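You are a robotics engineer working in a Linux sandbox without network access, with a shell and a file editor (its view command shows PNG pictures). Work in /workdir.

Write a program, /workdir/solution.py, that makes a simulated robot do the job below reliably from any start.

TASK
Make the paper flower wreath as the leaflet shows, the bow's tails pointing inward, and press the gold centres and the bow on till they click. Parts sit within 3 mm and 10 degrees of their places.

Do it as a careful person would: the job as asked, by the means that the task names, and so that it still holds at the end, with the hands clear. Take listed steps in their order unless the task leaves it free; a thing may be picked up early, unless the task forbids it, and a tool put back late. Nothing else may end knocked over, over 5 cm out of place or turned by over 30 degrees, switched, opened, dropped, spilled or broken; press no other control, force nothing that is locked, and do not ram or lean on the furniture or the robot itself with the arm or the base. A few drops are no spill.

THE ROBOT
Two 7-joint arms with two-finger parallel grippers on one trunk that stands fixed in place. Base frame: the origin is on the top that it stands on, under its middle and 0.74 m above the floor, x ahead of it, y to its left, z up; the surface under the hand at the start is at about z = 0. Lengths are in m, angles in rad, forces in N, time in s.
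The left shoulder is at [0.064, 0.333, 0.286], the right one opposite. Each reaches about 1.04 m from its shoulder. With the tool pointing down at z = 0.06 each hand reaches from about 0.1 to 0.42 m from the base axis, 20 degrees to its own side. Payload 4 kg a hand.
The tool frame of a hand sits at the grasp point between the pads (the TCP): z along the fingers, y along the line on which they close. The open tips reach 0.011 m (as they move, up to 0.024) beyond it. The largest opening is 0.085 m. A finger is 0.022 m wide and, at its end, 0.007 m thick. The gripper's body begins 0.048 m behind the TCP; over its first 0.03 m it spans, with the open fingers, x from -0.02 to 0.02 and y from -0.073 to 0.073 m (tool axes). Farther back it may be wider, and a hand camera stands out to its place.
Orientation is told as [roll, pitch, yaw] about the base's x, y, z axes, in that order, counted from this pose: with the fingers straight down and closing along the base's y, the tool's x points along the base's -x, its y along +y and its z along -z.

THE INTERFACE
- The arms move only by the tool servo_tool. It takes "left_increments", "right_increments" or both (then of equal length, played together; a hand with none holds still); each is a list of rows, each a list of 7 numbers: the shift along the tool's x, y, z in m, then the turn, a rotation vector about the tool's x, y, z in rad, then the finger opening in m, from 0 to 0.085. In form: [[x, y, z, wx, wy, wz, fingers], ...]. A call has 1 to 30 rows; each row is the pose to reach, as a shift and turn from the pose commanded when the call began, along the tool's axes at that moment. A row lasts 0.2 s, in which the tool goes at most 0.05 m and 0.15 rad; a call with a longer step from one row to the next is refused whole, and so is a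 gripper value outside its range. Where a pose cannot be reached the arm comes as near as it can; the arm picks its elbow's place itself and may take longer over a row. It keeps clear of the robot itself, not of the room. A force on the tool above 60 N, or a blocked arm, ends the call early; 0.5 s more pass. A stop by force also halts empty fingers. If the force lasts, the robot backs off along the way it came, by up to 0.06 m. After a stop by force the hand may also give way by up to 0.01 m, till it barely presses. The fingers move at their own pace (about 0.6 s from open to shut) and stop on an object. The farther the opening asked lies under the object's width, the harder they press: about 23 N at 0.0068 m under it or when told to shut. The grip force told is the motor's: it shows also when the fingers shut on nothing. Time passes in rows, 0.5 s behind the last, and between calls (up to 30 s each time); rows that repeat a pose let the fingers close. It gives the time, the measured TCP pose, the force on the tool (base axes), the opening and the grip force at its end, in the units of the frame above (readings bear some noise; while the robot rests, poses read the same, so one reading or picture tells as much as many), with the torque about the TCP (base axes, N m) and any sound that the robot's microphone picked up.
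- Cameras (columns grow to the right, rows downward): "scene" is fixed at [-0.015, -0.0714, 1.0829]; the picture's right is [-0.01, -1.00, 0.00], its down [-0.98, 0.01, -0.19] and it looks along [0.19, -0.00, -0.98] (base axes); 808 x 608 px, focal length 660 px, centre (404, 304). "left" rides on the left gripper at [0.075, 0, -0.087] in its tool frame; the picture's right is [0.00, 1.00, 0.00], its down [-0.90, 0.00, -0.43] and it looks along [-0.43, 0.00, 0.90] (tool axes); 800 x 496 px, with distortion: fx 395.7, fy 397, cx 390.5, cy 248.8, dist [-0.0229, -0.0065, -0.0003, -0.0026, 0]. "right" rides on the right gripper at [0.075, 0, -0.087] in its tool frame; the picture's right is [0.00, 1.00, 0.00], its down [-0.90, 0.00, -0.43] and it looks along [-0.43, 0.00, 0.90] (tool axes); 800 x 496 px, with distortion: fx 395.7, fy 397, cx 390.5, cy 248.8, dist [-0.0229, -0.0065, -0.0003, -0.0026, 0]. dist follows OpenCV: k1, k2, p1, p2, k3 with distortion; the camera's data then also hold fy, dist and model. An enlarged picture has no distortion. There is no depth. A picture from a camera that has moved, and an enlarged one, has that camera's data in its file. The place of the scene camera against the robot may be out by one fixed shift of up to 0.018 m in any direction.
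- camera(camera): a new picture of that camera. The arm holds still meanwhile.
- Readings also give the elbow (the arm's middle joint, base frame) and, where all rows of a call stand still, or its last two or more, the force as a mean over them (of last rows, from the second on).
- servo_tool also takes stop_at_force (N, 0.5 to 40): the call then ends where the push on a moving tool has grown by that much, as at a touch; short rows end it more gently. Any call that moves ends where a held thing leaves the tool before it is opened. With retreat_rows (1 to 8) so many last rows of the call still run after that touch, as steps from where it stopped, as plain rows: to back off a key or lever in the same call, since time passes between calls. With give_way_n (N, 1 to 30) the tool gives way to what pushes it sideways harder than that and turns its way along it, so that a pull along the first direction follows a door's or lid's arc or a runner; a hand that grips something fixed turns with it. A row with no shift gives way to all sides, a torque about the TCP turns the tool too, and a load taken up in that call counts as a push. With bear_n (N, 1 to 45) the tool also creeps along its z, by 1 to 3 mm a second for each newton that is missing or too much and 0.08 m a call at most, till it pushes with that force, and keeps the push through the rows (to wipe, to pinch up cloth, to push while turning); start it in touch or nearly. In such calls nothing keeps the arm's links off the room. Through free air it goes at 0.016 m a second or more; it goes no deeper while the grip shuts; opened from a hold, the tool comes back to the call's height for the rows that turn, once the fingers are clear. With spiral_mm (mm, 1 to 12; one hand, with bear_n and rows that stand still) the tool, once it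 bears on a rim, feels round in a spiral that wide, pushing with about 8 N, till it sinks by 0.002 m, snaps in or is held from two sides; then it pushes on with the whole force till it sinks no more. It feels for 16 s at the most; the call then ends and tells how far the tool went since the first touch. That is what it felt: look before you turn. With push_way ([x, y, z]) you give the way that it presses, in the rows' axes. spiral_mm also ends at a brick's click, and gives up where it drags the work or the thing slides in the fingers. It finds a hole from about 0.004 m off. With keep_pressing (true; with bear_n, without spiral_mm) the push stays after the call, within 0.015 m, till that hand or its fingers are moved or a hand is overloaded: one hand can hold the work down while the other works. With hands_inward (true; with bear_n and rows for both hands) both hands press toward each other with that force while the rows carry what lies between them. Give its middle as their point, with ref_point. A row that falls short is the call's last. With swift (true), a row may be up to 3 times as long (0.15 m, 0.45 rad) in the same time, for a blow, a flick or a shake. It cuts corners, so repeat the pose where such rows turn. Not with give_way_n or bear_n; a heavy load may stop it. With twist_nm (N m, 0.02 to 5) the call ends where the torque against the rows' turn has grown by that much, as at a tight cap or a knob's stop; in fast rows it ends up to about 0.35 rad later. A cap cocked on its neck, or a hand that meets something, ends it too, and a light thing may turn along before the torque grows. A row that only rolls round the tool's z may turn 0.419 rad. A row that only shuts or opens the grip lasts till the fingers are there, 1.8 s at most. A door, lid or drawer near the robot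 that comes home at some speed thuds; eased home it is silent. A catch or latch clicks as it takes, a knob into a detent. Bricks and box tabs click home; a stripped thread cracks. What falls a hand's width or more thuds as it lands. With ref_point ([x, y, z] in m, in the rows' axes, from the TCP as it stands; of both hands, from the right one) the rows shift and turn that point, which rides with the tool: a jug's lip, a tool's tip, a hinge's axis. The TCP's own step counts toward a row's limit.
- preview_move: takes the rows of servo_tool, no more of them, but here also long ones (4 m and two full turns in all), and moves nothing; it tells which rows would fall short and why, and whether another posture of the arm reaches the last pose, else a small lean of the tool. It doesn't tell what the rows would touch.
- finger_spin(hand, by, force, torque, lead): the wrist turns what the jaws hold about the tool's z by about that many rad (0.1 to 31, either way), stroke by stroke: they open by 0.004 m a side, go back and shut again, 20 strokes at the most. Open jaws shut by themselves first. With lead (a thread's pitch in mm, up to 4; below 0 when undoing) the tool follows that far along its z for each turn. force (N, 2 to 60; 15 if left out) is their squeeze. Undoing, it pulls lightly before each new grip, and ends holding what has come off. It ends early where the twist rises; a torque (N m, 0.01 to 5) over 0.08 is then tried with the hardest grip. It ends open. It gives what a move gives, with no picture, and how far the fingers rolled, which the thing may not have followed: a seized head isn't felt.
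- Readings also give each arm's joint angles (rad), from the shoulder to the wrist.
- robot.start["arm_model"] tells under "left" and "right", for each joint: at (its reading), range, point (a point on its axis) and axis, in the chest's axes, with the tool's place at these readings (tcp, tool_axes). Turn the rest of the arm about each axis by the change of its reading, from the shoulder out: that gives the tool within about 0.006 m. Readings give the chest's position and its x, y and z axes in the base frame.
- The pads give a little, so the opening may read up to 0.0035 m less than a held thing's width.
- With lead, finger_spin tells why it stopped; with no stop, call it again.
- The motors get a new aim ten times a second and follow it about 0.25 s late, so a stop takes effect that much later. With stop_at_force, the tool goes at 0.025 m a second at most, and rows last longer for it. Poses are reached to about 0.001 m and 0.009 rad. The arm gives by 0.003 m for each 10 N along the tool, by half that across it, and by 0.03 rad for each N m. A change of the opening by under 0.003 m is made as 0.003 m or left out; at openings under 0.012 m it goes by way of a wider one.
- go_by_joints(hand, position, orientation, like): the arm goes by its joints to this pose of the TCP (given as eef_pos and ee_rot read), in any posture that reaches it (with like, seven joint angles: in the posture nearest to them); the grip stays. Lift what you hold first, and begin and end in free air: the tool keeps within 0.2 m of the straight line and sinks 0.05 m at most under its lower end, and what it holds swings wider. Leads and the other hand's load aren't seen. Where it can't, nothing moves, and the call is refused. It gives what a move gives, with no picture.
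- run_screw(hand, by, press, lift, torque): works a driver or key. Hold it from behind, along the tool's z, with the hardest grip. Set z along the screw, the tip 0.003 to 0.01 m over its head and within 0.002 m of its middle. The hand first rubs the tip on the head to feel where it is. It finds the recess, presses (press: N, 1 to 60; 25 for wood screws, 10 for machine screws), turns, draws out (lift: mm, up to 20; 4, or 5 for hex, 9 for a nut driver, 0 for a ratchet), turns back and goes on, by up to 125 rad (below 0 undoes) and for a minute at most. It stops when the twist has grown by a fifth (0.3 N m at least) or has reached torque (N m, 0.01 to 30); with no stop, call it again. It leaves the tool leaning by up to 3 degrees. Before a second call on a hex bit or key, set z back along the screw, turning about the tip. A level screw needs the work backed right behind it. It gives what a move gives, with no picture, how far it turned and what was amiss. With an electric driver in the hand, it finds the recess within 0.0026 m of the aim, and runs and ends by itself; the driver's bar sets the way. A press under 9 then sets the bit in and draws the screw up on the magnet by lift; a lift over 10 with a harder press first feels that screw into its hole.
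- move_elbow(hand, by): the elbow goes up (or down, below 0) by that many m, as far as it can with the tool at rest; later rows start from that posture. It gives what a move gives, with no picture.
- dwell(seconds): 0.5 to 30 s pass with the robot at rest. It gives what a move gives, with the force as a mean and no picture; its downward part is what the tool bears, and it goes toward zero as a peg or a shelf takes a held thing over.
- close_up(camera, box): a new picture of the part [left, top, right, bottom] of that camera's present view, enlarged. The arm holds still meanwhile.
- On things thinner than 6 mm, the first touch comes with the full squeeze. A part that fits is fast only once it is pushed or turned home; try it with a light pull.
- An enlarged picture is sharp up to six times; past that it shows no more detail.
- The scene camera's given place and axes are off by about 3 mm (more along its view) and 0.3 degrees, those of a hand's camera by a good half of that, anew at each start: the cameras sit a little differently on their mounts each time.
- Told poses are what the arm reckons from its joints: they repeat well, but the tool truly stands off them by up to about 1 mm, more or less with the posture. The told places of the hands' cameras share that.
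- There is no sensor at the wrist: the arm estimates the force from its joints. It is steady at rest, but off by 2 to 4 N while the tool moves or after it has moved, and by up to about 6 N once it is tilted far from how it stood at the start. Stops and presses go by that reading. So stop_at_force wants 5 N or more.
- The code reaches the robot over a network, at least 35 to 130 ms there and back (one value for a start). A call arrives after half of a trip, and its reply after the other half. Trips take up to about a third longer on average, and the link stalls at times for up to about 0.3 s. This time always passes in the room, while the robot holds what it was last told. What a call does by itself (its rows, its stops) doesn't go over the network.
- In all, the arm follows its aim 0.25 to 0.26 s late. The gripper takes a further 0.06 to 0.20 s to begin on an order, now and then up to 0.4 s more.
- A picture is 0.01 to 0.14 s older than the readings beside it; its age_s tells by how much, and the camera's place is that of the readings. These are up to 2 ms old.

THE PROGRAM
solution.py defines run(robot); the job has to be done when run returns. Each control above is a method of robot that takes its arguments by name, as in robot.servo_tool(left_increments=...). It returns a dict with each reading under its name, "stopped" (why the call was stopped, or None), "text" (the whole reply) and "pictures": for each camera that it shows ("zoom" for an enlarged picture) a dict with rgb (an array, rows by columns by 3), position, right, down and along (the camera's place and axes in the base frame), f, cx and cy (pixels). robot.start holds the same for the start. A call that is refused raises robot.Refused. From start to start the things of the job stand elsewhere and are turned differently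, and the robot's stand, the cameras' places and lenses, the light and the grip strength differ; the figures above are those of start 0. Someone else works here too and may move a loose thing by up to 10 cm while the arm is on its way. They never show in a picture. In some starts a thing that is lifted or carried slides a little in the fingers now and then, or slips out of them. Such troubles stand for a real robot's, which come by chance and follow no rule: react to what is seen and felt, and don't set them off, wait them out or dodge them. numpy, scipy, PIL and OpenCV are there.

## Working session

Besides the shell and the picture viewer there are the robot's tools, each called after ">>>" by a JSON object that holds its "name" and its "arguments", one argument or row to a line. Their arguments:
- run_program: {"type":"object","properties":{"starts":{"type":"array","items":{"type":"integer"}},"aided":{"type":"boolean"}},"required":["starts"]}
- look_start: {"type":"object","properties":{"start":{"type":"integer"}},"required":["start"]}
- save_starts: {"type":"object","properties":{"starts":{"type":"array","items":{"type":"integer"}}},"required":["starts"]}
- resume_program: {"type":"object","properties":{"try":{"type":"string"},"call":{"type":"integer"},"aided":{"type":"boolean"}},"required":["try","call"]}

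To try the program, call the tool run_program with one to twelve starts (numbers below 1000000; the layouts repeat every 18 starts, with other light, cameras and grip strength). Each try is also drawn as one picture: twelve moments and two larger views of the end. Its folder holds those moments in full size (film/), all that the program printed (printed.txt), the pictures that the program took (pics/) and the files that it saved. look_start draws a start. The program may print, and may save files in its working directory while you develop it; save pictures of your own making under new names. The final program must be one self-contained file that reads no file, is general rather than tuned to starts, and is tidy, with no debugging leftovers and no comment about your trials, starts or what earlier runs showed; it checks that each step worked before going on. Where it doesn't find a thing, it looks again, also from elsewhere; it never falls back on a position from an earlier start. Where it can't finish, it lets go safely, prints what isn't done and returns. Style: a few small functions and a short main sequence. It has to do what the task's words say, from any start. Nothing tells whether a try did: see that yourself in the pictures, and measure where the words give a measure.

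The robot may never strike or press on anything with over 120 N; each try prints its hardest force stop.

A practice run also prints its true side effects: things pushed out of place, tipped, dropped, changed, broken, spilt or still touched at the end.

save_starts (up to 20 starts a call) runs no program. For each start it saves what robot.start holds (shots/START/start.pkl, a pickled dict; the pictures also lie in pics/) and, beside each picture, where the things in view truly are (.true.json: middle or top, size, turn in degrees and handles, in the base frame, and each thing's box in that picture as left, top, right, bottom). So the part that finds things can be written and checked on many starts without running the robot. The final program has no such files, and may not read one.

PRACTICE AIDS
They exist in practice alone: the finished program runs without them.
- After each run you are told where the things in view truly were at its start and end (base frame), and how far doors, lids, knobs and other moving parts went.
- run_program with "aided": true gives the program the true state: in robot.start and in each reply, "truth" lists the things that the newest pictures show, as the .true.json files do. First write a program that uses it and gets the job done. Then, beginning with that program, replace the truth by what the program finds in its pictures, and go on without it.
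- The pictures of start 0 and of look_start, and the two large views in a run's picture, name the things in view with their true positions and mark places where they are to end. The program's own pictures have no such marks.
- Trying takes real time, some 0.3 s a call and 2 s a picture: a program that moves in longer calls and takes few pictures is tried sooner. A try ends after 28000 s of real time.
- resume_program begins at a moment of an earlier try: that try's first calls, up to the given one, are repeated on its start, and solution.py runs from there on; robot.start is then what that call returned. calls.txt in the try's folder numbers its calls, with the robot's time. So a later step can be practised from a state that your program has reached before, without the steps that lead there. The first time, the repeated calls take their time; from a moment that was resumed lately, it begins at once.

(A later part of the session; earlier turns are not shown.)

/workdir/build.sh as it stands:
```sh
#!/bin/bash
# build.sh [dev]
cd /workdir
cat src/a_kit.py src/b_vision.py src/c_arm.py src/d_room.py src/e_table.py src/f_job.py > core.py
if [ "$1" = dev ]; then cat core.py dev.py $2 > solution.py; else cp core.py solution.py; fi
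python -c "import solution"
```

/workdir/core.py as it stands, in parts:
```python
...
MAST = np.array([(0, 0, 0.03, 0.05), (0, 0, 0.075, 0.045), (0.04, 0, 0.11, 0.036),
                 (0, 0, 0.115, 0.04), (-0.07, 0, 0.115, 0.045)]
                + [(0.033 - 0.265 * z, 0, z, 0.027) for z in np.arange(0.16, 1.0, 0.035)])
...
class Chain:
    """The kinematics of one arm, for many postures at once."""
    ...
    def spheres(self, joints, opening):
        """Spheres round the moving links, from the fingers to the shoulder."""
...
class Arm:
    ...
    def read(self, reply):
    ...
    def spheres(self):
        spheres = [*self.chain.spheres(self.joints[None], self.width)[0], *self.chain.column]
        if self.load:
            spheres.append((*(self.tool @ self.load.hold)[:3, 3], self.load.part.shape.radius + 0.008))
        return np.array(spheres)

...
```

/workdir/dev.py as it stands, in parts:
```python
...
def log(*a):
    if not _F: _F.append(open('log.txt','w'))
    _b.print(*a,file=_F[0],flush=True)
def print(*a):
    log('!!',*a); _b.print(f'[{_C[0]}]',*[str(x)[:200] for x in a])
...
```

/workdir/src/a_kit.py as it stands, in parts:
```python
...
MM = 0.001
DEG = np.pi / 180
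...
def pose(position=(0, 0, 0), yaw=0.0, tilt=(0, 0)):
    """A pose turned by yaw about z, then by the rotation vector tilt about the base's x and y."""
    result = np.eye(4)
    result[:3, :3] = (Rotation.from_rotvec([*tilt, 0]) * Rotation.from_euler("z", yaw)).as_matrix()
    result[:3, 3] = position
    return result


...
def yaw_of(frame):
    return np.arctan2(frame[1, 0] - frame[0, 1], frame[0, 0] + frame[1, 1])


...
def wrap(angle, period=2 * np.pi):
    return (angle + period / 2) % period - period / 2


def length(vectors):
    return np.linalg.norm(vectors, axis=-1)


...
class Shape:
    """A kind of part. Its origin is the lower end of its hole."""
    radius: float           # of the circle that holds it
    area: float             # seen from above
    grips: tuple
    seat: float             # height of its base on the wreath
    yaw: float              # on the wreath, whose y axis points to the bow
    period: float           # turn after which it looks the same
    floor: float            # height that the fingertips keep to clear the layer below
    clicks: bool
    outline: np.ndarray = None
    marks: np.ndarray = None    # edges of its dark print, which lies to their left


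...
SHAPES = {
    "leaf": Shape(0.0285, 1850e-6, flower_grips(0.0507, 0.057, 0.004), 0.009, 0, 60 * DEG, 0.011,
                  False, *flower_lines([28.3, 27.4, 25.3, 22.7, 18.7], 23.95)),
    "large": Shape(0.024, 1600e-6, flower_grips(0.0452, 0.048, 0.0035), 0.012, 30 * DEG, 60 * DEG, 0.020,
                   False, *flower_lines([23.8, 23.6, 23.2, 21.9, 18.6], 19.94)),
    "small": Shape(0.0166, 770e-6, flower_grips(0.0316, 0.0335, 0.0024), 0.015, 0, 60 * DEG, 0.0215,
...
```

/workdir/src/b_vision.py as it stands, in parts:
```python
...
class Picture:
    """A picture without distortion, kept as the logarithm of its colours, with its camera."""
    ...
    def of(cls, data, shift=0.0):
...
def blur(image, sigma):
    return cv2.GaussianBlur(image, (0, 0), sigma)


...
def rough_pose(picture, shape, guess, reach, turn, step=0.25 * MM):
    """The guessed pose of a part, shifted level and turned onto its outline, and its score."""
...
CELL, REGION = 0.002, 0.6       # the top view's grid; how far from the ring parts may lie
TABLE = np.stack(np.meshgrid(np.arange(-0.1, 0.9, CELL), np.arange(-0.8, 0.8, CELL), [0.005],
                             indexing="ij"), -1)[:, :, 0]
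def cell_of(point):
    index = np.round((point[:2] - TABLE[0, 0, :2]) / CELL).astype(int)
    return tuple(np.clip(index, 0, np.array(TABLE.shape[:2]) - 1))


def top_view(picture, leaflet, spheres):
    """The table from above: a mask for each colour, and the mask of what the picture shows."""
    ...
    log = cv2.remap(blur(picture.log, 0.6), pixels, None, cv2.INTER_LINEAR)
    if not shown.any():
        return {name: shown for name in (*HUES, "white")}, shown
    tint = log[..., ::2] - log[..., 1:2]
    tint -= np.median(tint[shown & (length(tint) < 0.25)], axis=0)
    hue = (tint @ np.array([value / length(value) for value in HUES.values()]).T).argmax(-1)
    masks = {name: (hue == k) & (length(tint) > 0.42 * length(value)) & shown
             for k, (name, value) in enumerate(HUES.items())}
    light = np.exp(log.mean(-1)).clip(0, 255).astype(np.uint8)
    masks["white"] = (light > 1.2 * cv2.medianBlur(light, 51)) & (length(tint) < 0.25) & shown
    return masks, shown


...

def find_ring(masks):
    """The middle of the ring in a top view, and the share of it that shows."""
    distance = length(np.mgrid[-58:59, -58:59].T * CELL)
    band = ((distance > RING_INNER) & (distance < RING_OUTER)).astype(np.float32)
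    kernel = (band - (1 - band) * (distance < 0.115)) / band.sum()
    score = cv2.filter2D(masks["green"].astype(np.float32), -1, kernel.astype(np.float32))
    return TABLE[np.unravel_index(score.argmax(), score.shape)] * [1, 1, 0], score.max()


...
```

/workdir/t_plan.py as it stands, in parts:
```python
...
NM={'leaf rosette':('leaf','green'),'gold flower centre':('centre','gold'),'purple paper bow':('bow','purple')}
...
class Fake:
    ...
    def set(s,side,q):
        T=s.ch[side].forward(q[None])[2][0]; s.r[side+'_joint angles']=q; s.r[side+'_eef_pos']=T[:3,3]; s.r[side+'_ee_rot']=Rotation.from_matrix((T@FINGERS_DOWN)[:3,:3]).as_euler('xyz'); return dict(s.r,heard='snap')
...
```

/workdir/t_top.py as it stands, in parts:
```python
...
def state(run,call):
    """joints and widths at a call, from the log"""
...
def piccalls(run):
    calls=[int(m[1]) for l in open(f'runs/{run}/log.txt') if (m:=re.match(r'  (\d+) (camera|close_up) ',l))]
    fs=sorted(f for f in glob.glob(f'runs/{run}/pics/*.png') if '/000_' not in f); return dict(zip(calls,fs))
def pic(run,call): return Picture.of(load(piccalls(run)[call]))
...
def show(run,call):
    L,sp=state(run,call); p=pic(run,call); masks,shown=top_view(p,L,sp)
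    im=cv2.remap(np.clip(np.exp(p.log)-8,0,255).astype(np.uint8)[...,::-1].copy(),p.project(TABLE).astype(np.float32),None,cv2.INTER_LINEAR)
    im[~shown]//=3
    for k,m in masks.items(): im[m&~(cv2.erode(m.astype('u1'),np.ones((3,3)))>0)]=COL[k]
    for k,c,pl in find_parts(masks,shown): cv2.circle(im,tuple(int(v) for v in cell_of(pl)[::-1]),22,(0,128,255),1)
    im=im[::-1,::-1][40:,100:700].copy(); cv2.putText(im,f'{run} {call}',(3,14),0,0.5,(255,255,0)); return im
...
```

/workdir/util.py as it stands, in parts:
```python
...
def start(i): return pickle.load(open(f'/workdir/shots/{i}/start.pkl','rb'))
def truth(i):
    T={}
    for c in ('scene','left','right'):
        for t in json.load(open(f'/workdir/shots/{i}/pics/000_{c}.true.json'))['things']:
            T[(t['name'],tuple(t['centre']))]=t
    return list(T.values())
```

View /workdir/v/a.png

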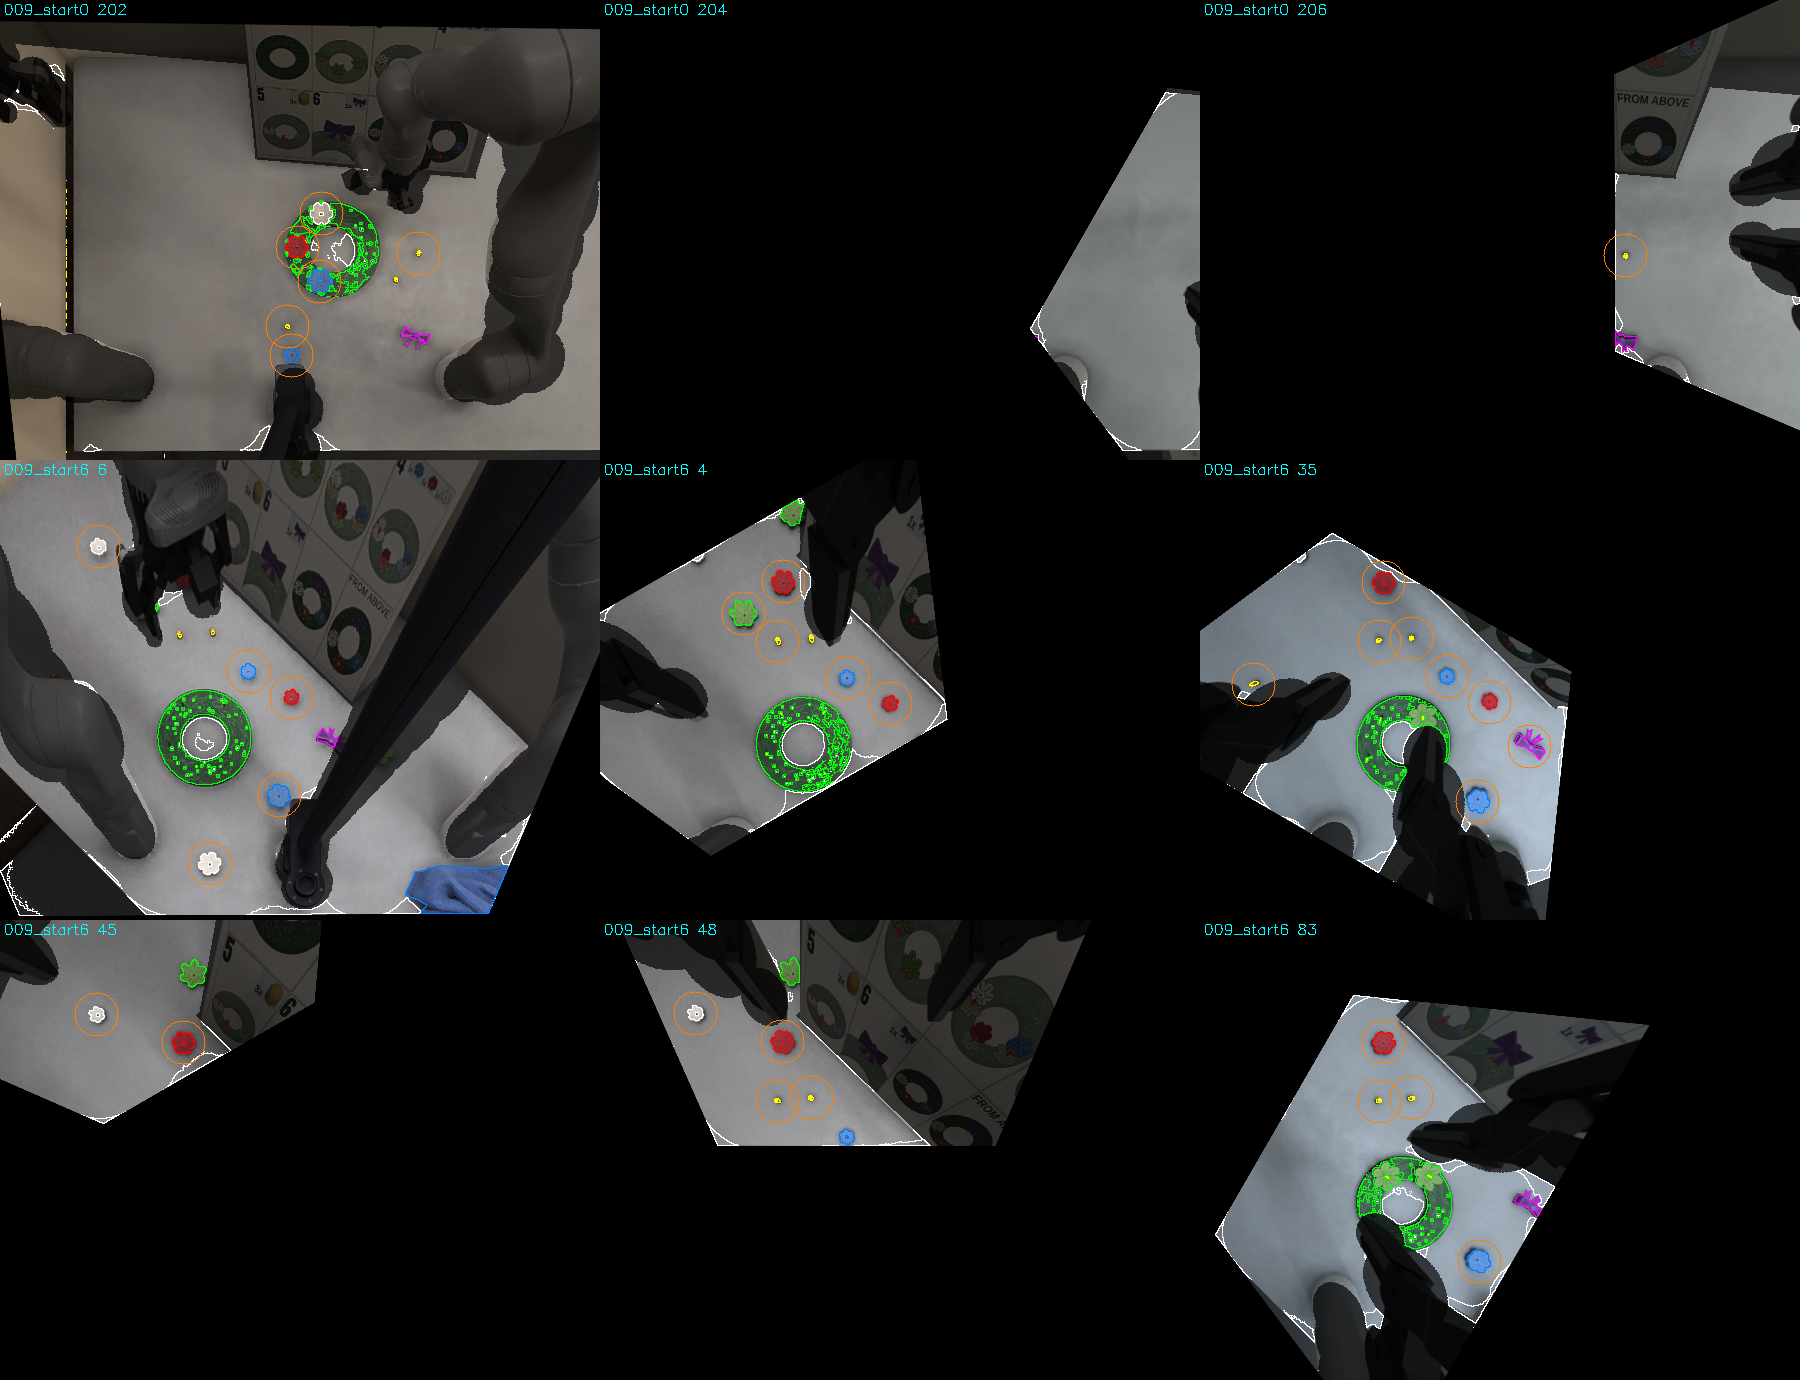

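```bash
cd /workdir && python - <<'E'
p='src/b_vision.py'
s=open(p).read()
i=s.index("    light = np.exp(log.mean(-1))"); j=s.index("def find_ring(")
s=s[:i]+'''    light = np.where(shown, log.mean(-1), 9).astype(np.float32)
    ground = cv2.morphologyEx(light, cv2.MORPH_OPEN, cv2.getStructuringElement(cv2.MORPH_ELLIPSE, (29, 29)))
    bare = (shown & (length(tint) < 0.25) & (light > np.median(light[shown]) - 0.4)).astype(np.float32)
    ground = np.maximum(ground, cv2.blur(light * bare, (61, 61)) / (cv2.blur(bare, (61, 61)) + 1e-6))
    masks["white"] = (light > ground + 0.16) & (bare > 0)
    return masks, shown


def find_blobs(masks, shown):
    """Patches in a top view with the colour and size of a part: (kind, colour, place)."""
    kinds = {"green": ("leaf",), "gold": ("centre",), "purple": ("bow",)}
    inside = cv2.erode(shown.astype(np.uint8), np.ones((5, 5)))
    for colour, mask in masks.items():
        mask = cv2.morphologyEx(mask.astype(np.uint8), cv2.MORPH_CLOSE, np.ones((3, 3)))
        if colour == "white":
            mask = cv2.morphologyEx(mask, cv2.MORPH_OPEN, np.ones((3, 3)))
        for contour in cv2.findContours(mask, cv2.RETR_EXTERNAL, cv2.CHAIN_APPROX_NONE)[0]:
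            (column, row), radius = cv2.minEnclosingCircle(contour)
            area = (cv2.contourArea(contour) + len(contour) / 2 + 1) * CELL ** 2
            for kind in kinds.get(colour, ("large", "small")):
                least, most = SHAPES[kind].areas
                if (least < area < most and abs(radius * CELL - SHAPES[kind].radius) < 0.007
                        and inside[contour[:, 0, 1], contour[:, 0, 0]].mean() > 0.75):
                    yield kind, colour, (TABLE[0, 0] + CELL * np.array([row, column, 0])) * (1, 1, 0)


'''+s[j:]
open(p,'w').write(s)
p='src/a_kit.py'
s=open(p).read()
s=s.replace("    area: float             # seen from above","    areas: tuple            # least and most that it covers, seen from above")
s=s.replace("1850e-6","(1200e-6, 2700e-6)").replace("1600e-6","(1120e-6, 2300e-6)").replace("770e-6","(500e-6, 1120e-6)").replace("150e-6","(30e-6, 350e-6)").replace("1250e-6","(550e-6, 2000e-6)")
open(p,'w').write(s)
E
sed -i 's/find_parts/find_blobs/' src/e_table.py t_top.py; ./build.sh; cat > t_det.py <<'E'
from t_top import *
from t_plan import NM
import collections
R=collections.defaultdict(list)
def ev(tag,p,L,sp,T,ring):
    masks,shown=top_view(p,L,sp); cam='scene' if p.position[2]>0.9 else 'hand'; got=set()
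    for k,c,pl in find_blobs(masks,shown):
        if length(pl[:2]-ring)<0.1 or length(pl[:2]-ring)>0.6: continue
        sh=SHAPES[k]; f,sc=rough_pose(p,sh,pose(pl),0.008,sh.period/2,0.5*MM)
        h=[t for t in T if NM.get(t['name'])==(k,c) and length(pl[:2]-t['centre'][:2])<0.035]
        if h: R[cam,k,c=='white'].append((sc,abs(wrap(yaw_of(f)-h[0]['yaw']*DEG,sh.period))/DEG)); got.add(id(h[0]))
        else: print('FALSE',tag,k,c,pl[:2],round(float(sc),2))
    return got,shown
for i in range(18):
    s=start(i);T=truth(i);P={k:Picture.of(v) for k,v in s['pictures'].items()}
    t=[t for t in T if 'leaflet' in t['name']][0];y=np.radians(t['yaw']+90);L=pose((*(np.array(t['centre'][:2])-0.0965*np.array([np.cos(y),np.sin(y)])),0),y)
    sp=np.concatenate([MAST]+[x for k in('left','right') for x in (Chain(s,k).spheres(np.array([s[k+'_joint angles']]),0.085)[0],Chain(s,k).column)])
    ring=np.array([t for t in T if 'ring' in t['name']][0]['centre'][:2])
    for k,p in P.items():
        got,shown=ev((i,k),p,L,sp,T,ring); e=cv2.erode(shown.astype('u1'),np.ones((35,35)))
        for t in T:
            if t['name'] in NM and id(t) not in got and e[cell_of(np.array(t['centre']))]: print('MISS',i,k,t['name'],t['centre'])
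for run in ('009_start0','009_start6'):
    T=truth(int(run.split('start')[1])); ring=np.array([t for t in T if 'ring' in t['name']][0]['centre'][:2])
    for c,f in piccalls(run).items():
        if 'zoom' not in f: ev((run,c),pic(run,c),*state(run,c),T,ring)
for k,v in sorted(R.items()):
    v=np.array(v); print(k,len(v),'score',np.percentile(v[:,0],[0,5,50]).round(2),'yaw err',np.percentile(v[:,1],[50,90,100]).round())
E
python t_det.py
```

```text
MISS 3 scene gold flower centre [0.369, 0.31, 0.006]
MISS 3 scene gold flower centre [0.359, -0.197, 0.006]
MISS 9 scene gold flower centre [0.347, -0.408, 0.006]
FALSE (12, 'scene') centre gold [0.229 0.638] 0.2
FALSE (12, 'scene') centre gold [0.07  0.639] 0.01
FALSE (12, 'scene') centre gold [0.035 0.638] -0.02
MISS 15 scene gold flower centre [0.197, 0.174, 0.006]
MISS 17 scene gold flower centre [0.333, -0.216, 0.006]
FALSE ('009_start0', 100) large white [ 0.437 -0.459] 0.72
FALSE ('009_start0', 202) centre gold [0.391 0.466] 0.13
FALSE ('009_start0', 202) centre gold [0.207 0.466] 0.12
FALSE ('009_start0', 211) small red [ 0.412 -0.209] 0.73
FALSE ('009_start0', 215) small red [ 0.414 -0.209] 0.72
FALSE ('009_start0', 219) small red [ 0.413 -0.209] 0.72
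FALSE ('009_start0', 260) small blue [0.201 0.078] 0.74
FALSE ('009_start6', 179) small white [0.784 0.151] 0.03
FALSE ('009_start6', 195) leaf green [0.26 0.04] 0.73
('hand', 'bow', False) 29 score [0.42 0.48 0.74] yaw err [ 0.  1. 15.]
('hand', 'centre', False) 113 score [0.6  0.79 0.85] yaw err [ 5.  7. 10.]
('hand', 'large', False) 74 score [0.45 0.51 0.69] yaw err [1. 3. 3.]
('hand', 'large', True) 31 score [0.57 0.61 0.66] yaw err [1. 1. 2.]
('hand', 'leaf', False) 44 score [0.39 0.42 0.71] yaw err [1. 2. 2.]
('hand', 'small', False) 60 score [0.31 0.37 0.65] yaw err [1. 2. 3.]
('hand', 'small', True) 31 score [0.51 0.52 0.63] yaw err [1. 2. 2.]
('scene', 'bow', False) 16 score [0.48 0.58 0.69] yaw err [1. 1. 2.]
('scene', 'centre', False) 42 score [0.63 0.68 0.76] yaw err [5. 9. 9.]
('scene', 'large', False) 30 score [0.35 0.44 0.57] yaw err [2. 3. 4.]
('scene', 'large', True) 14 score [0.55 0.55 0.58] yaw err [1. 2. 2.]
('scene', 'leaf', False) 43 score [0.31 0.39 0.49] yaw err [2. 3. 4.]
('scene', 'small', False) 28 score [0.36 0.39 0.51] yaw err [2. 4. 5.]
('scene', 'small', True) 15 score [0.45 0.48 0.57] yaw err [1. 1. 1.]
```

```bash
cd /workdir && ls && cat build.sh && cat src/a_kit.py src/b_vision.py
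```

```text
build.sh
cal1.py
cal2.py
cal3.py
core.py
dev.py
e1.py
e2.py
e3.py
e4.py
g1.py
g2.py
g3.py
lay.py
lib0.py
lib1.py
pics
runs
shots
solution.py
src
start0
t_dbg.py
t_dbg2.py
t_dbg3.py
t_det.py
t_plan.py
t_top.py
t_vis.py
util.py
v
#!/bin/bash
# build.sh [dev]
cd /workdir
cat src/a_kit.py src/b_vision.py src/c_arm.py src/d_room.py src/e_table.py src/f_job.py > core.py
if [ "$1" = dev ]; then cat core.py dev.py $2 > solution.py; else cp core.py solution.py; fi
python -c "import solution"
"""Makes the paper flower wreath.

Each part is found in the pictures, taken with the arm and posture that clear the room best,
measured in the fingers, lined up over its peg, put on and checked. Lengths are in m, angles in
rad, and a pose is a 4 x 4 matrix in the base frame.
"""
import heapq
from dataclasses import dataclass
from itertools import product

import cv2
import numpy as np
from scipy.ndimage import map_coordinates
from scipy.optimize import least_squares
from scipy.spatial.transform import Rotation

MM = 0.001
DEG = np.pi / 180


class Setback(Exception):
    """A step did not work; it may be tried again."""


# ---------------------------------------------------------------- geometry

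def pose(position=(0, 0, 0), yaw=0.0, tilt=(0, 0)):
    """A pose turned by yaw about z, then by the rotation vector tilt about the base's x and y."""
    result = np.eye(4)
    result[:3, :3] = (Rotation.from_rotvec([*tilt, 0]) * Rotation.from_euler("z", yaw)).as_matrix()
    result[:3, 3] = position
    return result


def shifted(frame, x=0.0, y=0.0, z=0.0):
    return pose((x, y, z)) @ frame


def apply(frame, points):
    return np.asarray(points) @ frame[:3, :3].T + frame[:3, 3]


def yaw_of(frame):
    return np.arctan2(frame[1, 0] - frame[0, 1], frame[0, 0] + frame[1, 1])


def tilt_of(frame):
    return np.arccos(min(1.0, abs(frame[2, 2])))


def wrap(angle, period=2 * np.pi):
    return (angle + period / 2) % period - period / 2


def length(vectors):
    return np.linalg.norm(vectors, axis=-1)


def circle(radius, z, count=24):
    angles = np.linspace(0, 2 * np.pi, count + 1)
    return np.stack([radius * np.cos(angles), radius * np.sin(angles), np.full(count + 1, z)], 1)


def edges(corners, spacing=np.inf, margin=0.0):
    """Short pieces (start, end) spread along a polyline, leaving out a margin at its corners."""
    pieces = []
    for a, b in zip(np.array(corners[:-1], float), np.array(corners[1:], float)):
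        span = length(b - a)
        count = max(1, round(span / spacing))
        for along in margin + (span - 2 * margin) * (np.arange(count) + 0.5) / count:
            pieces.append([a + (b - a) * along / span, a + (b - a) * (along / span + 0.01)])
    return np.array(pieces)


# ---------------------------------------------------------------- the kit and the leaflet's plan

@dataclass(frozen=True, eq=False)
class Grip:
    """A way to take a part between the pads."""
    yaws: range             # of the hand against the part, in degrees
    width: float
    height: float           # of the fingertips over the part's base
    mounts: bool = True     # whether it holds the part well enough to put it on a peg


@dataclass(frozen=True, eq=False)
class Shape:
    """A kind of part. Its origin is the lower end of its hole."""
    radius: float           # of the circle that holds it
    areas: tuple            # least and most that it covers, seen from above
    grips: tuple
    seat: float             # height of its base on the wreath
    yaw: float              # on the wreath, whose y axis points to the bow
    period: float           # turn after which it looks the same
    floor: float            # height that the fingertips keep to clear the layer below
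    clicks: bool
    outline: np.ndarray = None
    marks: np.ndarray = None    # edges of its dark print, which lies to their left


def flower_lines(rim, vein_end):
    """Outline and veins of six petals; rim holds the radii (mm) at 0, 7, ... 28 degrees."""
    def on_petal(x, y):
        return x, y, 3.4 + 0.305 * (np.hypot(x, y) - 8.5)

    radii = np.r_[rim[:0:-1], rim]
    angles = np.arange(-28, 29, 7) * DEG
    petal = edges([on_petal(r * np.cos(a), r * np.sin(a)) for r, a in zip(radii, angles)])
    strip = [on_petal(x, y) for x, y in
             ((8.5, -0.35), (vein_end, -0.35), (vein_end, 0.35), (8.5, 0.35), (8.5, -0.35))]
    ends = np.concatenate([edges(strip[1:3]), edges(strip[3:5])])
    sides = [edges(side, (vein_end - 8.5) / 4, 0.7) for side in (strip[0:2], strip[2:4])]
    vein = np.concatenate([ends, ends, *sides])
    outline = [apply(pose(yaw=k * 60 * DEG), np.concatenate([petal, sides[0]])) for k in range(6)]
    marks = [apply(pose(yaw=k * 60 * DEG), vein) for k in range(6)]
    return np.concatenate([*outline, edges(circle(2.4, 3.0, 8))]) * MM, np.concatenate(marks) * MM


def bow_lines():
    """Outline and dark insets of the bow, whose tails point along its -y."""
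    inset = edges([(8.4, -1.6, 10.2), (25.5, -7.3, 10.2), (25.5, 8.7, 10.2), (8.4, 1.6, 10.2),
                   (8.4, -1.6, 10.2)], 3, 1)
    loop = edges([(7, -4.4, 10.2), (29, -11.5, 10.2), (29, 13.3, 10.2), (7, 4.8, 10.2)], 4, 3)
    tail = edges([(2.4, -9, 1.4), (9.1, -29.8, 1.4), (13, -23.8, 1.4), (19.9, -25, 1.4),
                  (12.2, -9, 1.4)], 3, 0.5)
    half = np.concatenate([inset, loop, tail])
    mirror = np.array([-1, 1, 1])
    return (np.concatenate([half, half * mirror]) * MM,
            np.concatenate([inset, inset[:, ::-1] * mirror]) * MM)


def flower_grips(flats, tips, height):
    return Grip(range(0, 360, 60), flats, height), Grip(range(30, 360, 60), tips, height, False)


SHAPES = {
    "leaf": Shape(0.0285, (1200e-6, 2700e-6), flower_grips(0.0507, 0.057, 0.004), 0.009, 0, 60 * DEG, 0.011,
                  False, *flower_lines([28.3, 27.4, 25.3, 22.7, 18.7], 23.95)),
    "large": Shape(0.024, (1120e-6, 2300e-6), flower_grips(0.0452, 0.048, 0.0035), 0.012, 30 * DEG, 60 * DEG, 0.020,
                   False, *flower_lines([23.8, 23.6, 23.2, 21.9, 18.6], 19.94)),
    "small": Shape(0.0166, (500e-6, 1120e-6), flower_grips(0.0316, 0.0335, 0.0024), 0.015, 0, 60 * DEG, 0.0215,
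                   False, *flower_lines([16.6, 16.5, 16.1, 15.3, 13.0], 13.85)),
    "centre": Shape(0.006, (30e-6, 350e-6), (Grip(range(0, 360, 20), 0.0125, 0.0048),), 0.018, 0, 20 * DEG, 0.021,
                    True),
    "bow": Shape(0.032, (550e-6, 2000e-6), (Grip(range(90, 360, 180), 0.0577, 0.003), Grip(range(0, 360, 180), 0.014, 0.0035)),
                 0.009, 0, 360 * DEG, 0.010, True, *bow_lines()),
}
CENTRE_PROFILE = np.array([(6, 0), (6, 9.5), (4.4, 12), (2, 13)]) * MM      # radius, height

RING_INNER, RING_OUTER, RING_TOP, PEG_CIRCLE = 0.047, 0.095, 0.009, 0.071
PEGS = {"white": (200 * DEG, 0.0245), "red": (270 * DEG, 0.0245), "blue": (340 * DEG, 0.0245),
        "bow": (90 * DEG, 0.017)}      # bearing on the ring, height of the tip
FLOWERS = ("white", "red", "blue")
STEPS = ([("leaf", "green", peg) for peg in FLOWERS]            # shape, colour, peg
         + [("large", peg, peg) for peg in FLOWERS]
         + [("small", peg, peg) for peg in FLOWERS]
         + [("centre", "gold", peg) for peg in FLOWERS]
         + [("bow", "purple", "bow")])

# The leaflet's frame lies at the middle of its foot, x toward its back. Its drawings of the ring
# are given by their middle (to the left, up the sheet) and their half height.
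LEAFLET_HALF, LEAFLET_SHEET, LEAFLET_SLOPE, LEAFLET_DEPTH = 0.21, 0.30, 61.5 * DEG, 0.18
DRAWINGS = ((0.152, 0.19, 0.035), (0.051, 0.19, 0.035), (-0.05, 0.19, 0.035), (-0.15, 0.19, 0.035),
            (0.151, 0.058, 0.035), (-0.05, 0.07, 0.035), (-0.15, 0.065, 0.046))


def on_leaflet(left, up):
    return np.stack([up * np.cos(LEAFLET_SLOPE), left, up * np.sin(LEAFLET_SLOPE)], -1)


def peg_tip(ring, peg):
    bearing, height = PEGS[peg]
    return apply(ring, [PEG_CIRCLE * np.cos(bearing), PEG_CIRCLE * np.sin(bearing), height])


# ---------------------------------------------------------------- pictures

HUES = {"red": (1.3, 0.1), "purple": (0.65, 0.9), "blue": (-0.46, 0.42), "green": (-0.42, -0.65),
        "gold": (0.27, -1.1)}       # log(R / G) and log(B / G) against the grey of the table


class Picture:
    """A picture without distortion, kept as the logarithm of its colours, with its camera."""

    def __init__(self, log, position, axes, focal, centre):
        self.log, self.position, self.axes = log, position, axes
        self.focal, self.centre = focal, centre

    @classmethod
    def of(cls, data, shift=0.0):
        rgb = np.ascontiguousarray(data["rgb"])
        focal = np.array([data["f"], data.get("fy", data["f"])])
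        centre = np.array([data["cx"], data["cy"]])
        if data.get("dist") is not None:
            matrix = np.array([[focal[0], 0, centre[0]], [0, focal[1], centre[1]], [0, 0, 1]])
            rgb = cv2.undistort(rgb, matrix, np.array(data["dist"], float))
        axes = np.array([data["right"], data["down"], data["along"]], float)
        return cls(np.log(rgb.astype(np.float32) + 8), np.add(data["position"], shift), axes,
                   focal, centre - 0.5)

    def depth(self, points):
        return (points - self.position) @ self.axes[2]

    def project(self, points):
        local = (points - self.position) @ self.axes.T
        return self.centre + self.focal * local[..., :2] / np.maximum(local[..., 2:], 1e-3)

    def at_height(self, pixel, z):
        ray = np.r_[(pixel - self.centre) / self.focal, 1] @ self.axes
        return self.position + ray * (z - self.position[2]) / ray[2]

    def box(self, point, half):
        """The pixels' box, of the picture's own proportions, that holds what is within half of point."""
        size = np.array(self.log.shape[1::-1])
        span = size * np.clip(2 * half * self.focal[1] / self.depth(point) / size[1], 1 / 6, 1)
        corner = np.clip(self.project(point) - span / 2, 0, size - span)
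        return [int(value) for value in (*corner, *(corner + span))]

    def around(self, point, half, step):
        """The part within half of a point, resampled so that a pixel there measures step."""
        scale = self.depth(point) / (self.focal * step)
        size = round(half / step)
        offset = size - self.project(point) * scale
        log = self.log
        if scale[0] < 0.9:
            log = cv2.GaussianBlur(log, (0, 0), 0.4 / scale[0])
        log = cv2.warpAffine(log, np.c_[np.diag(scale), offset], (2 * size, 2 * size),
                             flags=cv2.INTER_CUBIC, borderMode=cv2.BORDER_REPLICATE)
        return Picture(log, self.position, self.axes, self.focal * scale,
                       self.centre * scale + offset)


def sample(image, pixels, order=1):
    return map_coordinates(image, [pixels[..., 1], pixels[..., 0]], order=order)


def blur(image, sigma):
    return cv2.GaussianBlur(image, (0, 0), sigma)


def goldness(log):
    """Positive on gold, near zero or below on the table, the ring and the flowers."""
    red, green, blue = np.moveaxis(log, -1, 0)
    return np.minimum(green - blue, 4 * (red - green) + 0.6) - 2 * np.maximum(red - green - 0.6, 0)


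def edge_field(log, spread):
    """The direction of the edges at each pixel, as a complex number of twice their angle."""
    smooth = blur(log, 0.9)
    slope = (cv2.Sobel(smooth, cv2.CV_32F, 1, 0) + 1j * cv2.Sobel(smooth, cv2.CV_32F, 0, 1)) / 8
    field = (slope ** 2).sum(2) / ((np.abs(slope) ** 2).sum(2) + 0.02 ** 2)
    return blur(field.real.astype(np.float32), spread) + 1j * blur(field.imag.astype(np.float32), spread)


def match(picture, outlines, point, reach, step=0.25 * MM, bonus=None):
    """Finds which of the outlines shows best near point: its index, its level shift and its score."""
    size = max(length(lines - point).max() for lines in outlines)
    view = picture.around(point, size + reach + 4 * step, step)
    field = edge_field(view.log, 1.5)
    span = round(reach / step)
    best = (0, np.zeros(3), -np.inf)
    for index, lines in enumerate(outlines):
        pixels = view.project(lines)
        along = (pixels[:, 1] - pixels[:, 0]) @ [1, 1j]
        corners = np.clip(np.round(pixels[:, 0]).astype(int) - span, 0, len(field) - 2 * span - 1)
        score = sum((field[v:v + 2 * span + 1, u:u + 2 * span + 1] * weight).real
                    for (u, v), weight in zip(corners, -np.conj(along / np.abs(along)) ** 2))
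        score /= len(lines)
        if bonus is not None:
            low = len(field) // 2 - span
            score += bonus(view.log)[low:low + 2 * span + 1, low:low + 2 * span + 1]
        if score.max() > best[2]:
            move = np.array(np.unravel_index(score.argmax(), score.shape))[::-1] - span
            best = (index, view.at_height(view.project(point) + move, point[2]) - point, score.max())
    return best


def refine(view, image, lines_at, start, reaches):
    """Fits the parameters of lines_at to edges of image that are darker on the lines' left.

    Gives the parameters and the share of the lines that then lie on an edge.
    """
    values = np.array(start, float)
    for reach in reaches:
        pixels = view.project(lines_at(values))
        along = pixels[:, 1] - pixels[:, 0]
        normals = along[:, ::-1] * [-1, 1] / length(along)[:, None]
        offsets = np.arange(-reach - 1, reach + 1.01, 0.125)
        profile = sample(image, pixels[:, :1] + offsets[:, None] * normals[:, None], 3)
        rise = profile[:, 16:] - profile[:, :-16]
        found = pixels[:, 0] + offsets[8:-8][rise.argmax(1), None] * normals
        clear = rise.max(1) > 0.3 * np.median(rise.max(1))

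        def misses(trial):
            return ((view.project(lines_at(trial)[:, 0]) - found) * normals).sum(1) * clear

        values = least_squares(misses, values, loss="cauchy", f_scale=max(0.6, reach / 5)).x
    return values, np.mean(clear & (np.abs(misses(values)) < 1.0))


def nudged(frame, values):
    """The frame shifted by three values in mm and turned by up to three more, in degrees."""
    result = shifted(frame, *values[:3] * MM)
    turn = np.r_[values[3:], 0, 0, 0][:3] * DEG
    result[:3, :3] = Rotation.from_rotvec(turn).as_matrix() @ frame[:3, :3]
    return result


def centre_outline(picture, frame):
    """The silhouette of a gold centre, running counterclockwise as the camera sees it."""
    points = apply(frame, np.concatenate([circle(r, z, 36)[:-1] for r, z in CENTRE_PROFILE]))
    hull = cv2.convexHull(picture.project(points).astype(np.float32), clockwise=True,
                          returnPoints=False)[:, 0]
    return edges(points[np.r_[hull, hull[0]]], 1 * MM)


def rough_pose(picture, shape, guess, reach, turn, step=0.25 * MM):
    """The guessed pose of a part, shifted level and turned onto its outline, and its score."""
    if shape.outline is None:
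        guesses, outlines = [guess], [centre_outline(picture, guess)]
    else:
        guesses = [guess @ pose(yaw=angle) for angle in np.arange(-turn, turn + DEG, 3 * DEG)]
        outlines = [apply(frame, shape.outline) for frame in guesses]
    index, shift, score = match(picture, outlines, guess[:3, 3], reach, step)
    return shifted(guesses[index], *shift), score


def exact_pose(picture, shape, guess):
    """The full pose of a printed part in an enlarged picture, and how well its print fits."""
    view = picture.around(guess[:3, 3], shape.radius + 0.012, 0.1 * MM)
    values, share = refine(view, blur(view.log.mean(2), 1.0),
                           lambda trial: apply(nudged(guess, trial), shape.marks),
                           np.zeros(6), (10, 7, 4, 3))
    return nudged(guess, values), share


def find_peg(picture, guess, reach):
    """The middle of the flat tip of a peg near guess, or None."""
    def gold_core(log):
        return np.clip(blur(goldness(log), 4), 0, 0.5)

    rim = edges(circle(1 * MM, 0, 20)) + guess
    _, shift, score = match(picture, [rim], guess, reach, 0.08 * MM, gold_core)
    return guess + shift if score > 0.6 else None


def camera_shift(picture, tool):
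    """How far a hand's camera truly sits off its told place, judged by the open pads in view."""
    inner = edges([(-11, 42.5, -25), (-11, 42.5, 5)], 3)
    sole = edges([(-6, 42.5, 11), (9, 42.5, 11)], 3)
    tip = edges([(11, 43.5, 11), (11, 48.5, 11)], 1)
    heel = edges([(-11, 45.5, -26.5), (-11, 43, -26.5)], 1)
    pad = np.concatenate([inner, sole, tip, heel])[:, ::-1]
    lines = apply(tool, np.concatenate([pad, pad[:, ::-1] * [1, -1, 1]]) * MM)
    values, share = refine(picture, blur(picture.log.mean(2), 0.7), lambda trial: lines - trial * MM,
                           np.zeros(3), (12, 8, 4, 2))
    return tool[:3, :3].T @ values * MM if share > 0.6 and length(values) < 6 else None


def find_leaflet(pictures):
    """The leaflet's frame, from where its green drawings show, and how well they do."""
    def drawn(scale, count):
        return np.concatenate([on_leaflet(left + 0.045 * scale * unit[:, 0], up + half * scale * unit[:, 1])
                               for left, up, half in DRAWINGS for unit in [circle(1, 0, count)[:-1]]])

    ink, paper = drawn(0.76, 10), np.concatenate([drawn(0.25, 4), drawn(1.25, 6)])
    greens = []
    for picture in pictures:
        log = picture.log - np.median(picture.log - picture.log[..., 1:2], axis=(0, 1))
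        greens.append(blur(((2 * log[..., 1] - log[..., 0] - log[..., 2]) > 0.22).astype(np.float32), 1.5))

    def scores(places, yaw):
        turn = pose(yaw=yaw)
        return sum(sign * sample(green, picture.project(places[:, None] + apply(turn, points)), 0).mean(1)
                   for picture, green in zip(pictures, greens) for sign, points in ((1, ink), (-1, paper)))

    best = (0.0, np.array([0.45, 0, 0]), 0.0)
    for reach, step, turn, turn_step in ((0.33, 0.015, 72, 6), (0.021, 0.003, 6, 1)):
        grid = np.arange(-reach, reach + 1e-6, step)
        places = best[1] + np.array(list(product(grid, grid, [0])))
        for yaw in best[2] + np.arange(-turn, turn + 1, turn_step) * DEG:
            score = scores(places, yaw)
            if score.max() > best[0]:
                best = (score.max(), places[score.argmax()], yaw)
    return pose(best[1], best[2]), best[0]


CELL, REGION = 0.002, 0.6       # the top view's grid; how far from the ring parts may lie
TABLE = np.stack(np.meshgrid(np.arange(-0.1, 0.9, CELL), np.arange(-0.8, 0.8, CELL), [0.005],
                             indexing="ij"), -1)[:, :, 0]


def cell_of(point):
    index = np.round((point[:2] - TABLE[0, 0, :2]) / CELL).astype(int)
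    return tuple(np.clip(index, 0, np.array(TABLE.shape[:2]) - 1))


def top_view(picture, leaflet, spheres):
    """The table from above: a mask for each colour, and the mask of what the picture shows."""
    shown = np.ones(picture.log.shape[:2], np.uint8)
    for *middle, radius in spheres:
        depth = picture.depth(np.array(middle))
        if depth > radius:
            pixel = np.round(picture.project(np.array(middle))).astype(int)
            cv2.circle(shown, tuple(pixel.tolist()), int(picture.focal[0] * radius / depth), 0, -1)
    pixels = picture.project(TABLE).astype(np.float32)
    shown = cv2.remap(shown, pixels, None, cv2.INTER_NEAREST) > 0

    local = apply(np.linalg.inv(leaflet), TABLE)
    eye = apply(np.linalg.inv(leaflet), picture.position)
    normal = np.array([-np.sin(LEAFLET_SLOPE), 0, np.cos(LEAFLET_SLOPE)])
    share = np.clip(eye @ normal / ((eye - local) @ normal + 1e-9), 0, 1)
    hit = eye + (local - eye) * share[..., None]
    shown &= ~((local[..., 0] > -0.008) & (np.abs(hit[..., 1]) < LEAFLET_HALF + 0.012)
               & (hit[..., 2] < LEAFLET_SHEET)) & (local[..., 0] < LEAFLET_DEPTH)
    distance = length(TABLE - picture.position)
    shown &= (distance < 2 * picture.position[2]) & (picture.depth(TABLE) > 0.02)

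    log = cv2.remap(blur(picture.log, 0.6), pixels, None, cv2.INTER_LINEAR)
    if not shown.any():
        return {name: shown for name in (*HUES, "white")}, shown
    tint = log[..., ::2] - log[..., 1:2]
    tint -= np.median(tint[shown & (length(tint) < 0.25)], axis=0)
    hue = (tint @ np.array([value / length(value) for value in HUES.values()]).T).argmax(-1)
    masks = {name: (hue == k) & (length(tint) > 0.42 * length(value)) & shown
             for k, (name, value) in enumerate(HUES.items())}
    light = np.where(shown, log.mean(-1), 9).astype(np.float32)
    ground = cv2.morphologyEx(light, cv2.MORPH_OPEN, cv2.getStructuringElement(cv2.MORPH_ELLIPSE, (29, 29)))
    bare = (shown & (length(tint) < 0.25) & (light > np.median(light[shown]) - 0.4)).astype(np.float32)
    ground = np.maximum(ground, cv2.blur(light * bare, (61, 61)) / (cv2.blur(bare, (61, 61)) + 1e-6))
    masks["white"] = (light > ground + 0.16) & (bare > 0)
    return masks, shown


def find_blobs(masks, shown):
    """Patches in a top view with the colour and size of a part: (kind, colour, place)."""
    kinds = {"green": ("leaf",), "gold": ("centre",), "purple": ("bow",)}
    inside = cv2.erode(shown.astype(np.uint8), np.ones((5, 5)))
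    for colour, mask in masks.items():
        mask = cv2.morphologyEx(mask.astype(np.uint8), cv2.MORPH_CLOSE, np.ones((3, 3)))
        if colour == "white":
            mask = cv2.morphologyEx(mask, cv2.MORPH_OPEN, np.ones((3, 3)))
        for contour in cv2.findContours(mask, cv2.RETR_EXTERNAL, cv2.CHAIN_APPROX_NONE)[0]:
            (column, row), radius = cv2.minEnclosingCircle(contour)
            area = (cv2.contourArea(contour) + len(contour) / 2 + 1) * CELL ** 2
            for kind in kinds.get(colour, ("large", "small")):
                least, most = SHAPES[kind].areas
                if (least < area < most and abs(radius * CELL - SHAPES[kind].radius) < 0.007
                        and inside[contour[:, 0, 1], contour[:, 0, 0]].mean() > 0.75):
                    yield kind, colour, (TABLE[0, 0] + CELL * np.array([row, column, 0])) * (1, 1, 0)


def find_ring(masks):
    """The middle of the ring in a top view, and the share of it that shows."""
    distance = length(np.mgrid[-58:59, -58:59].T * CELL)
    band = ((distance > RING_INNER) & (distance < RING_OUTER)).astype(np.float32)
    kernel = (band - (1 - band) * (distance < 0.115)) / band.sum()
    score = cv2.filter2D(masks["green"].astype(np.float32), -1, kernel.astype(np.float32))
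    return TABLE[np.unravel_index(score.argmax(), score.shape)] * [1, 1, 0], score.max()


def ring_pose(picture, middle):
    """The ring's pose, from the uneven spacing of its pegs, and how well they show."""
    rims = np.concatenate([edges(circle(r, RING_TOP, 60)) for r in (RING_INNER, RING_OUTER)])
    _, shift, _ = match(picture, [rims + middle], middle, 0.01, 0.5 * MM)
    view = picture.around(middle, 0.12, 0.5 * MM)
    gold = cv2.dilate(np.clip(blur(goldness(view.log), 1.2), 0, 0.5), np.ones((5, 5)))
    rings = [pose(middle + shift, yaw) for yaw in np.arange(0, 360, 0.5) * DEG]
    tips = np.array([[peg_tip(ring, peg) for peg in PEGS] for ring in rings])
    score = sample(blur(gold, 2), view.project(tips)).mean(1) / 0.5
    return rings[score.argmax()], score.max()
```

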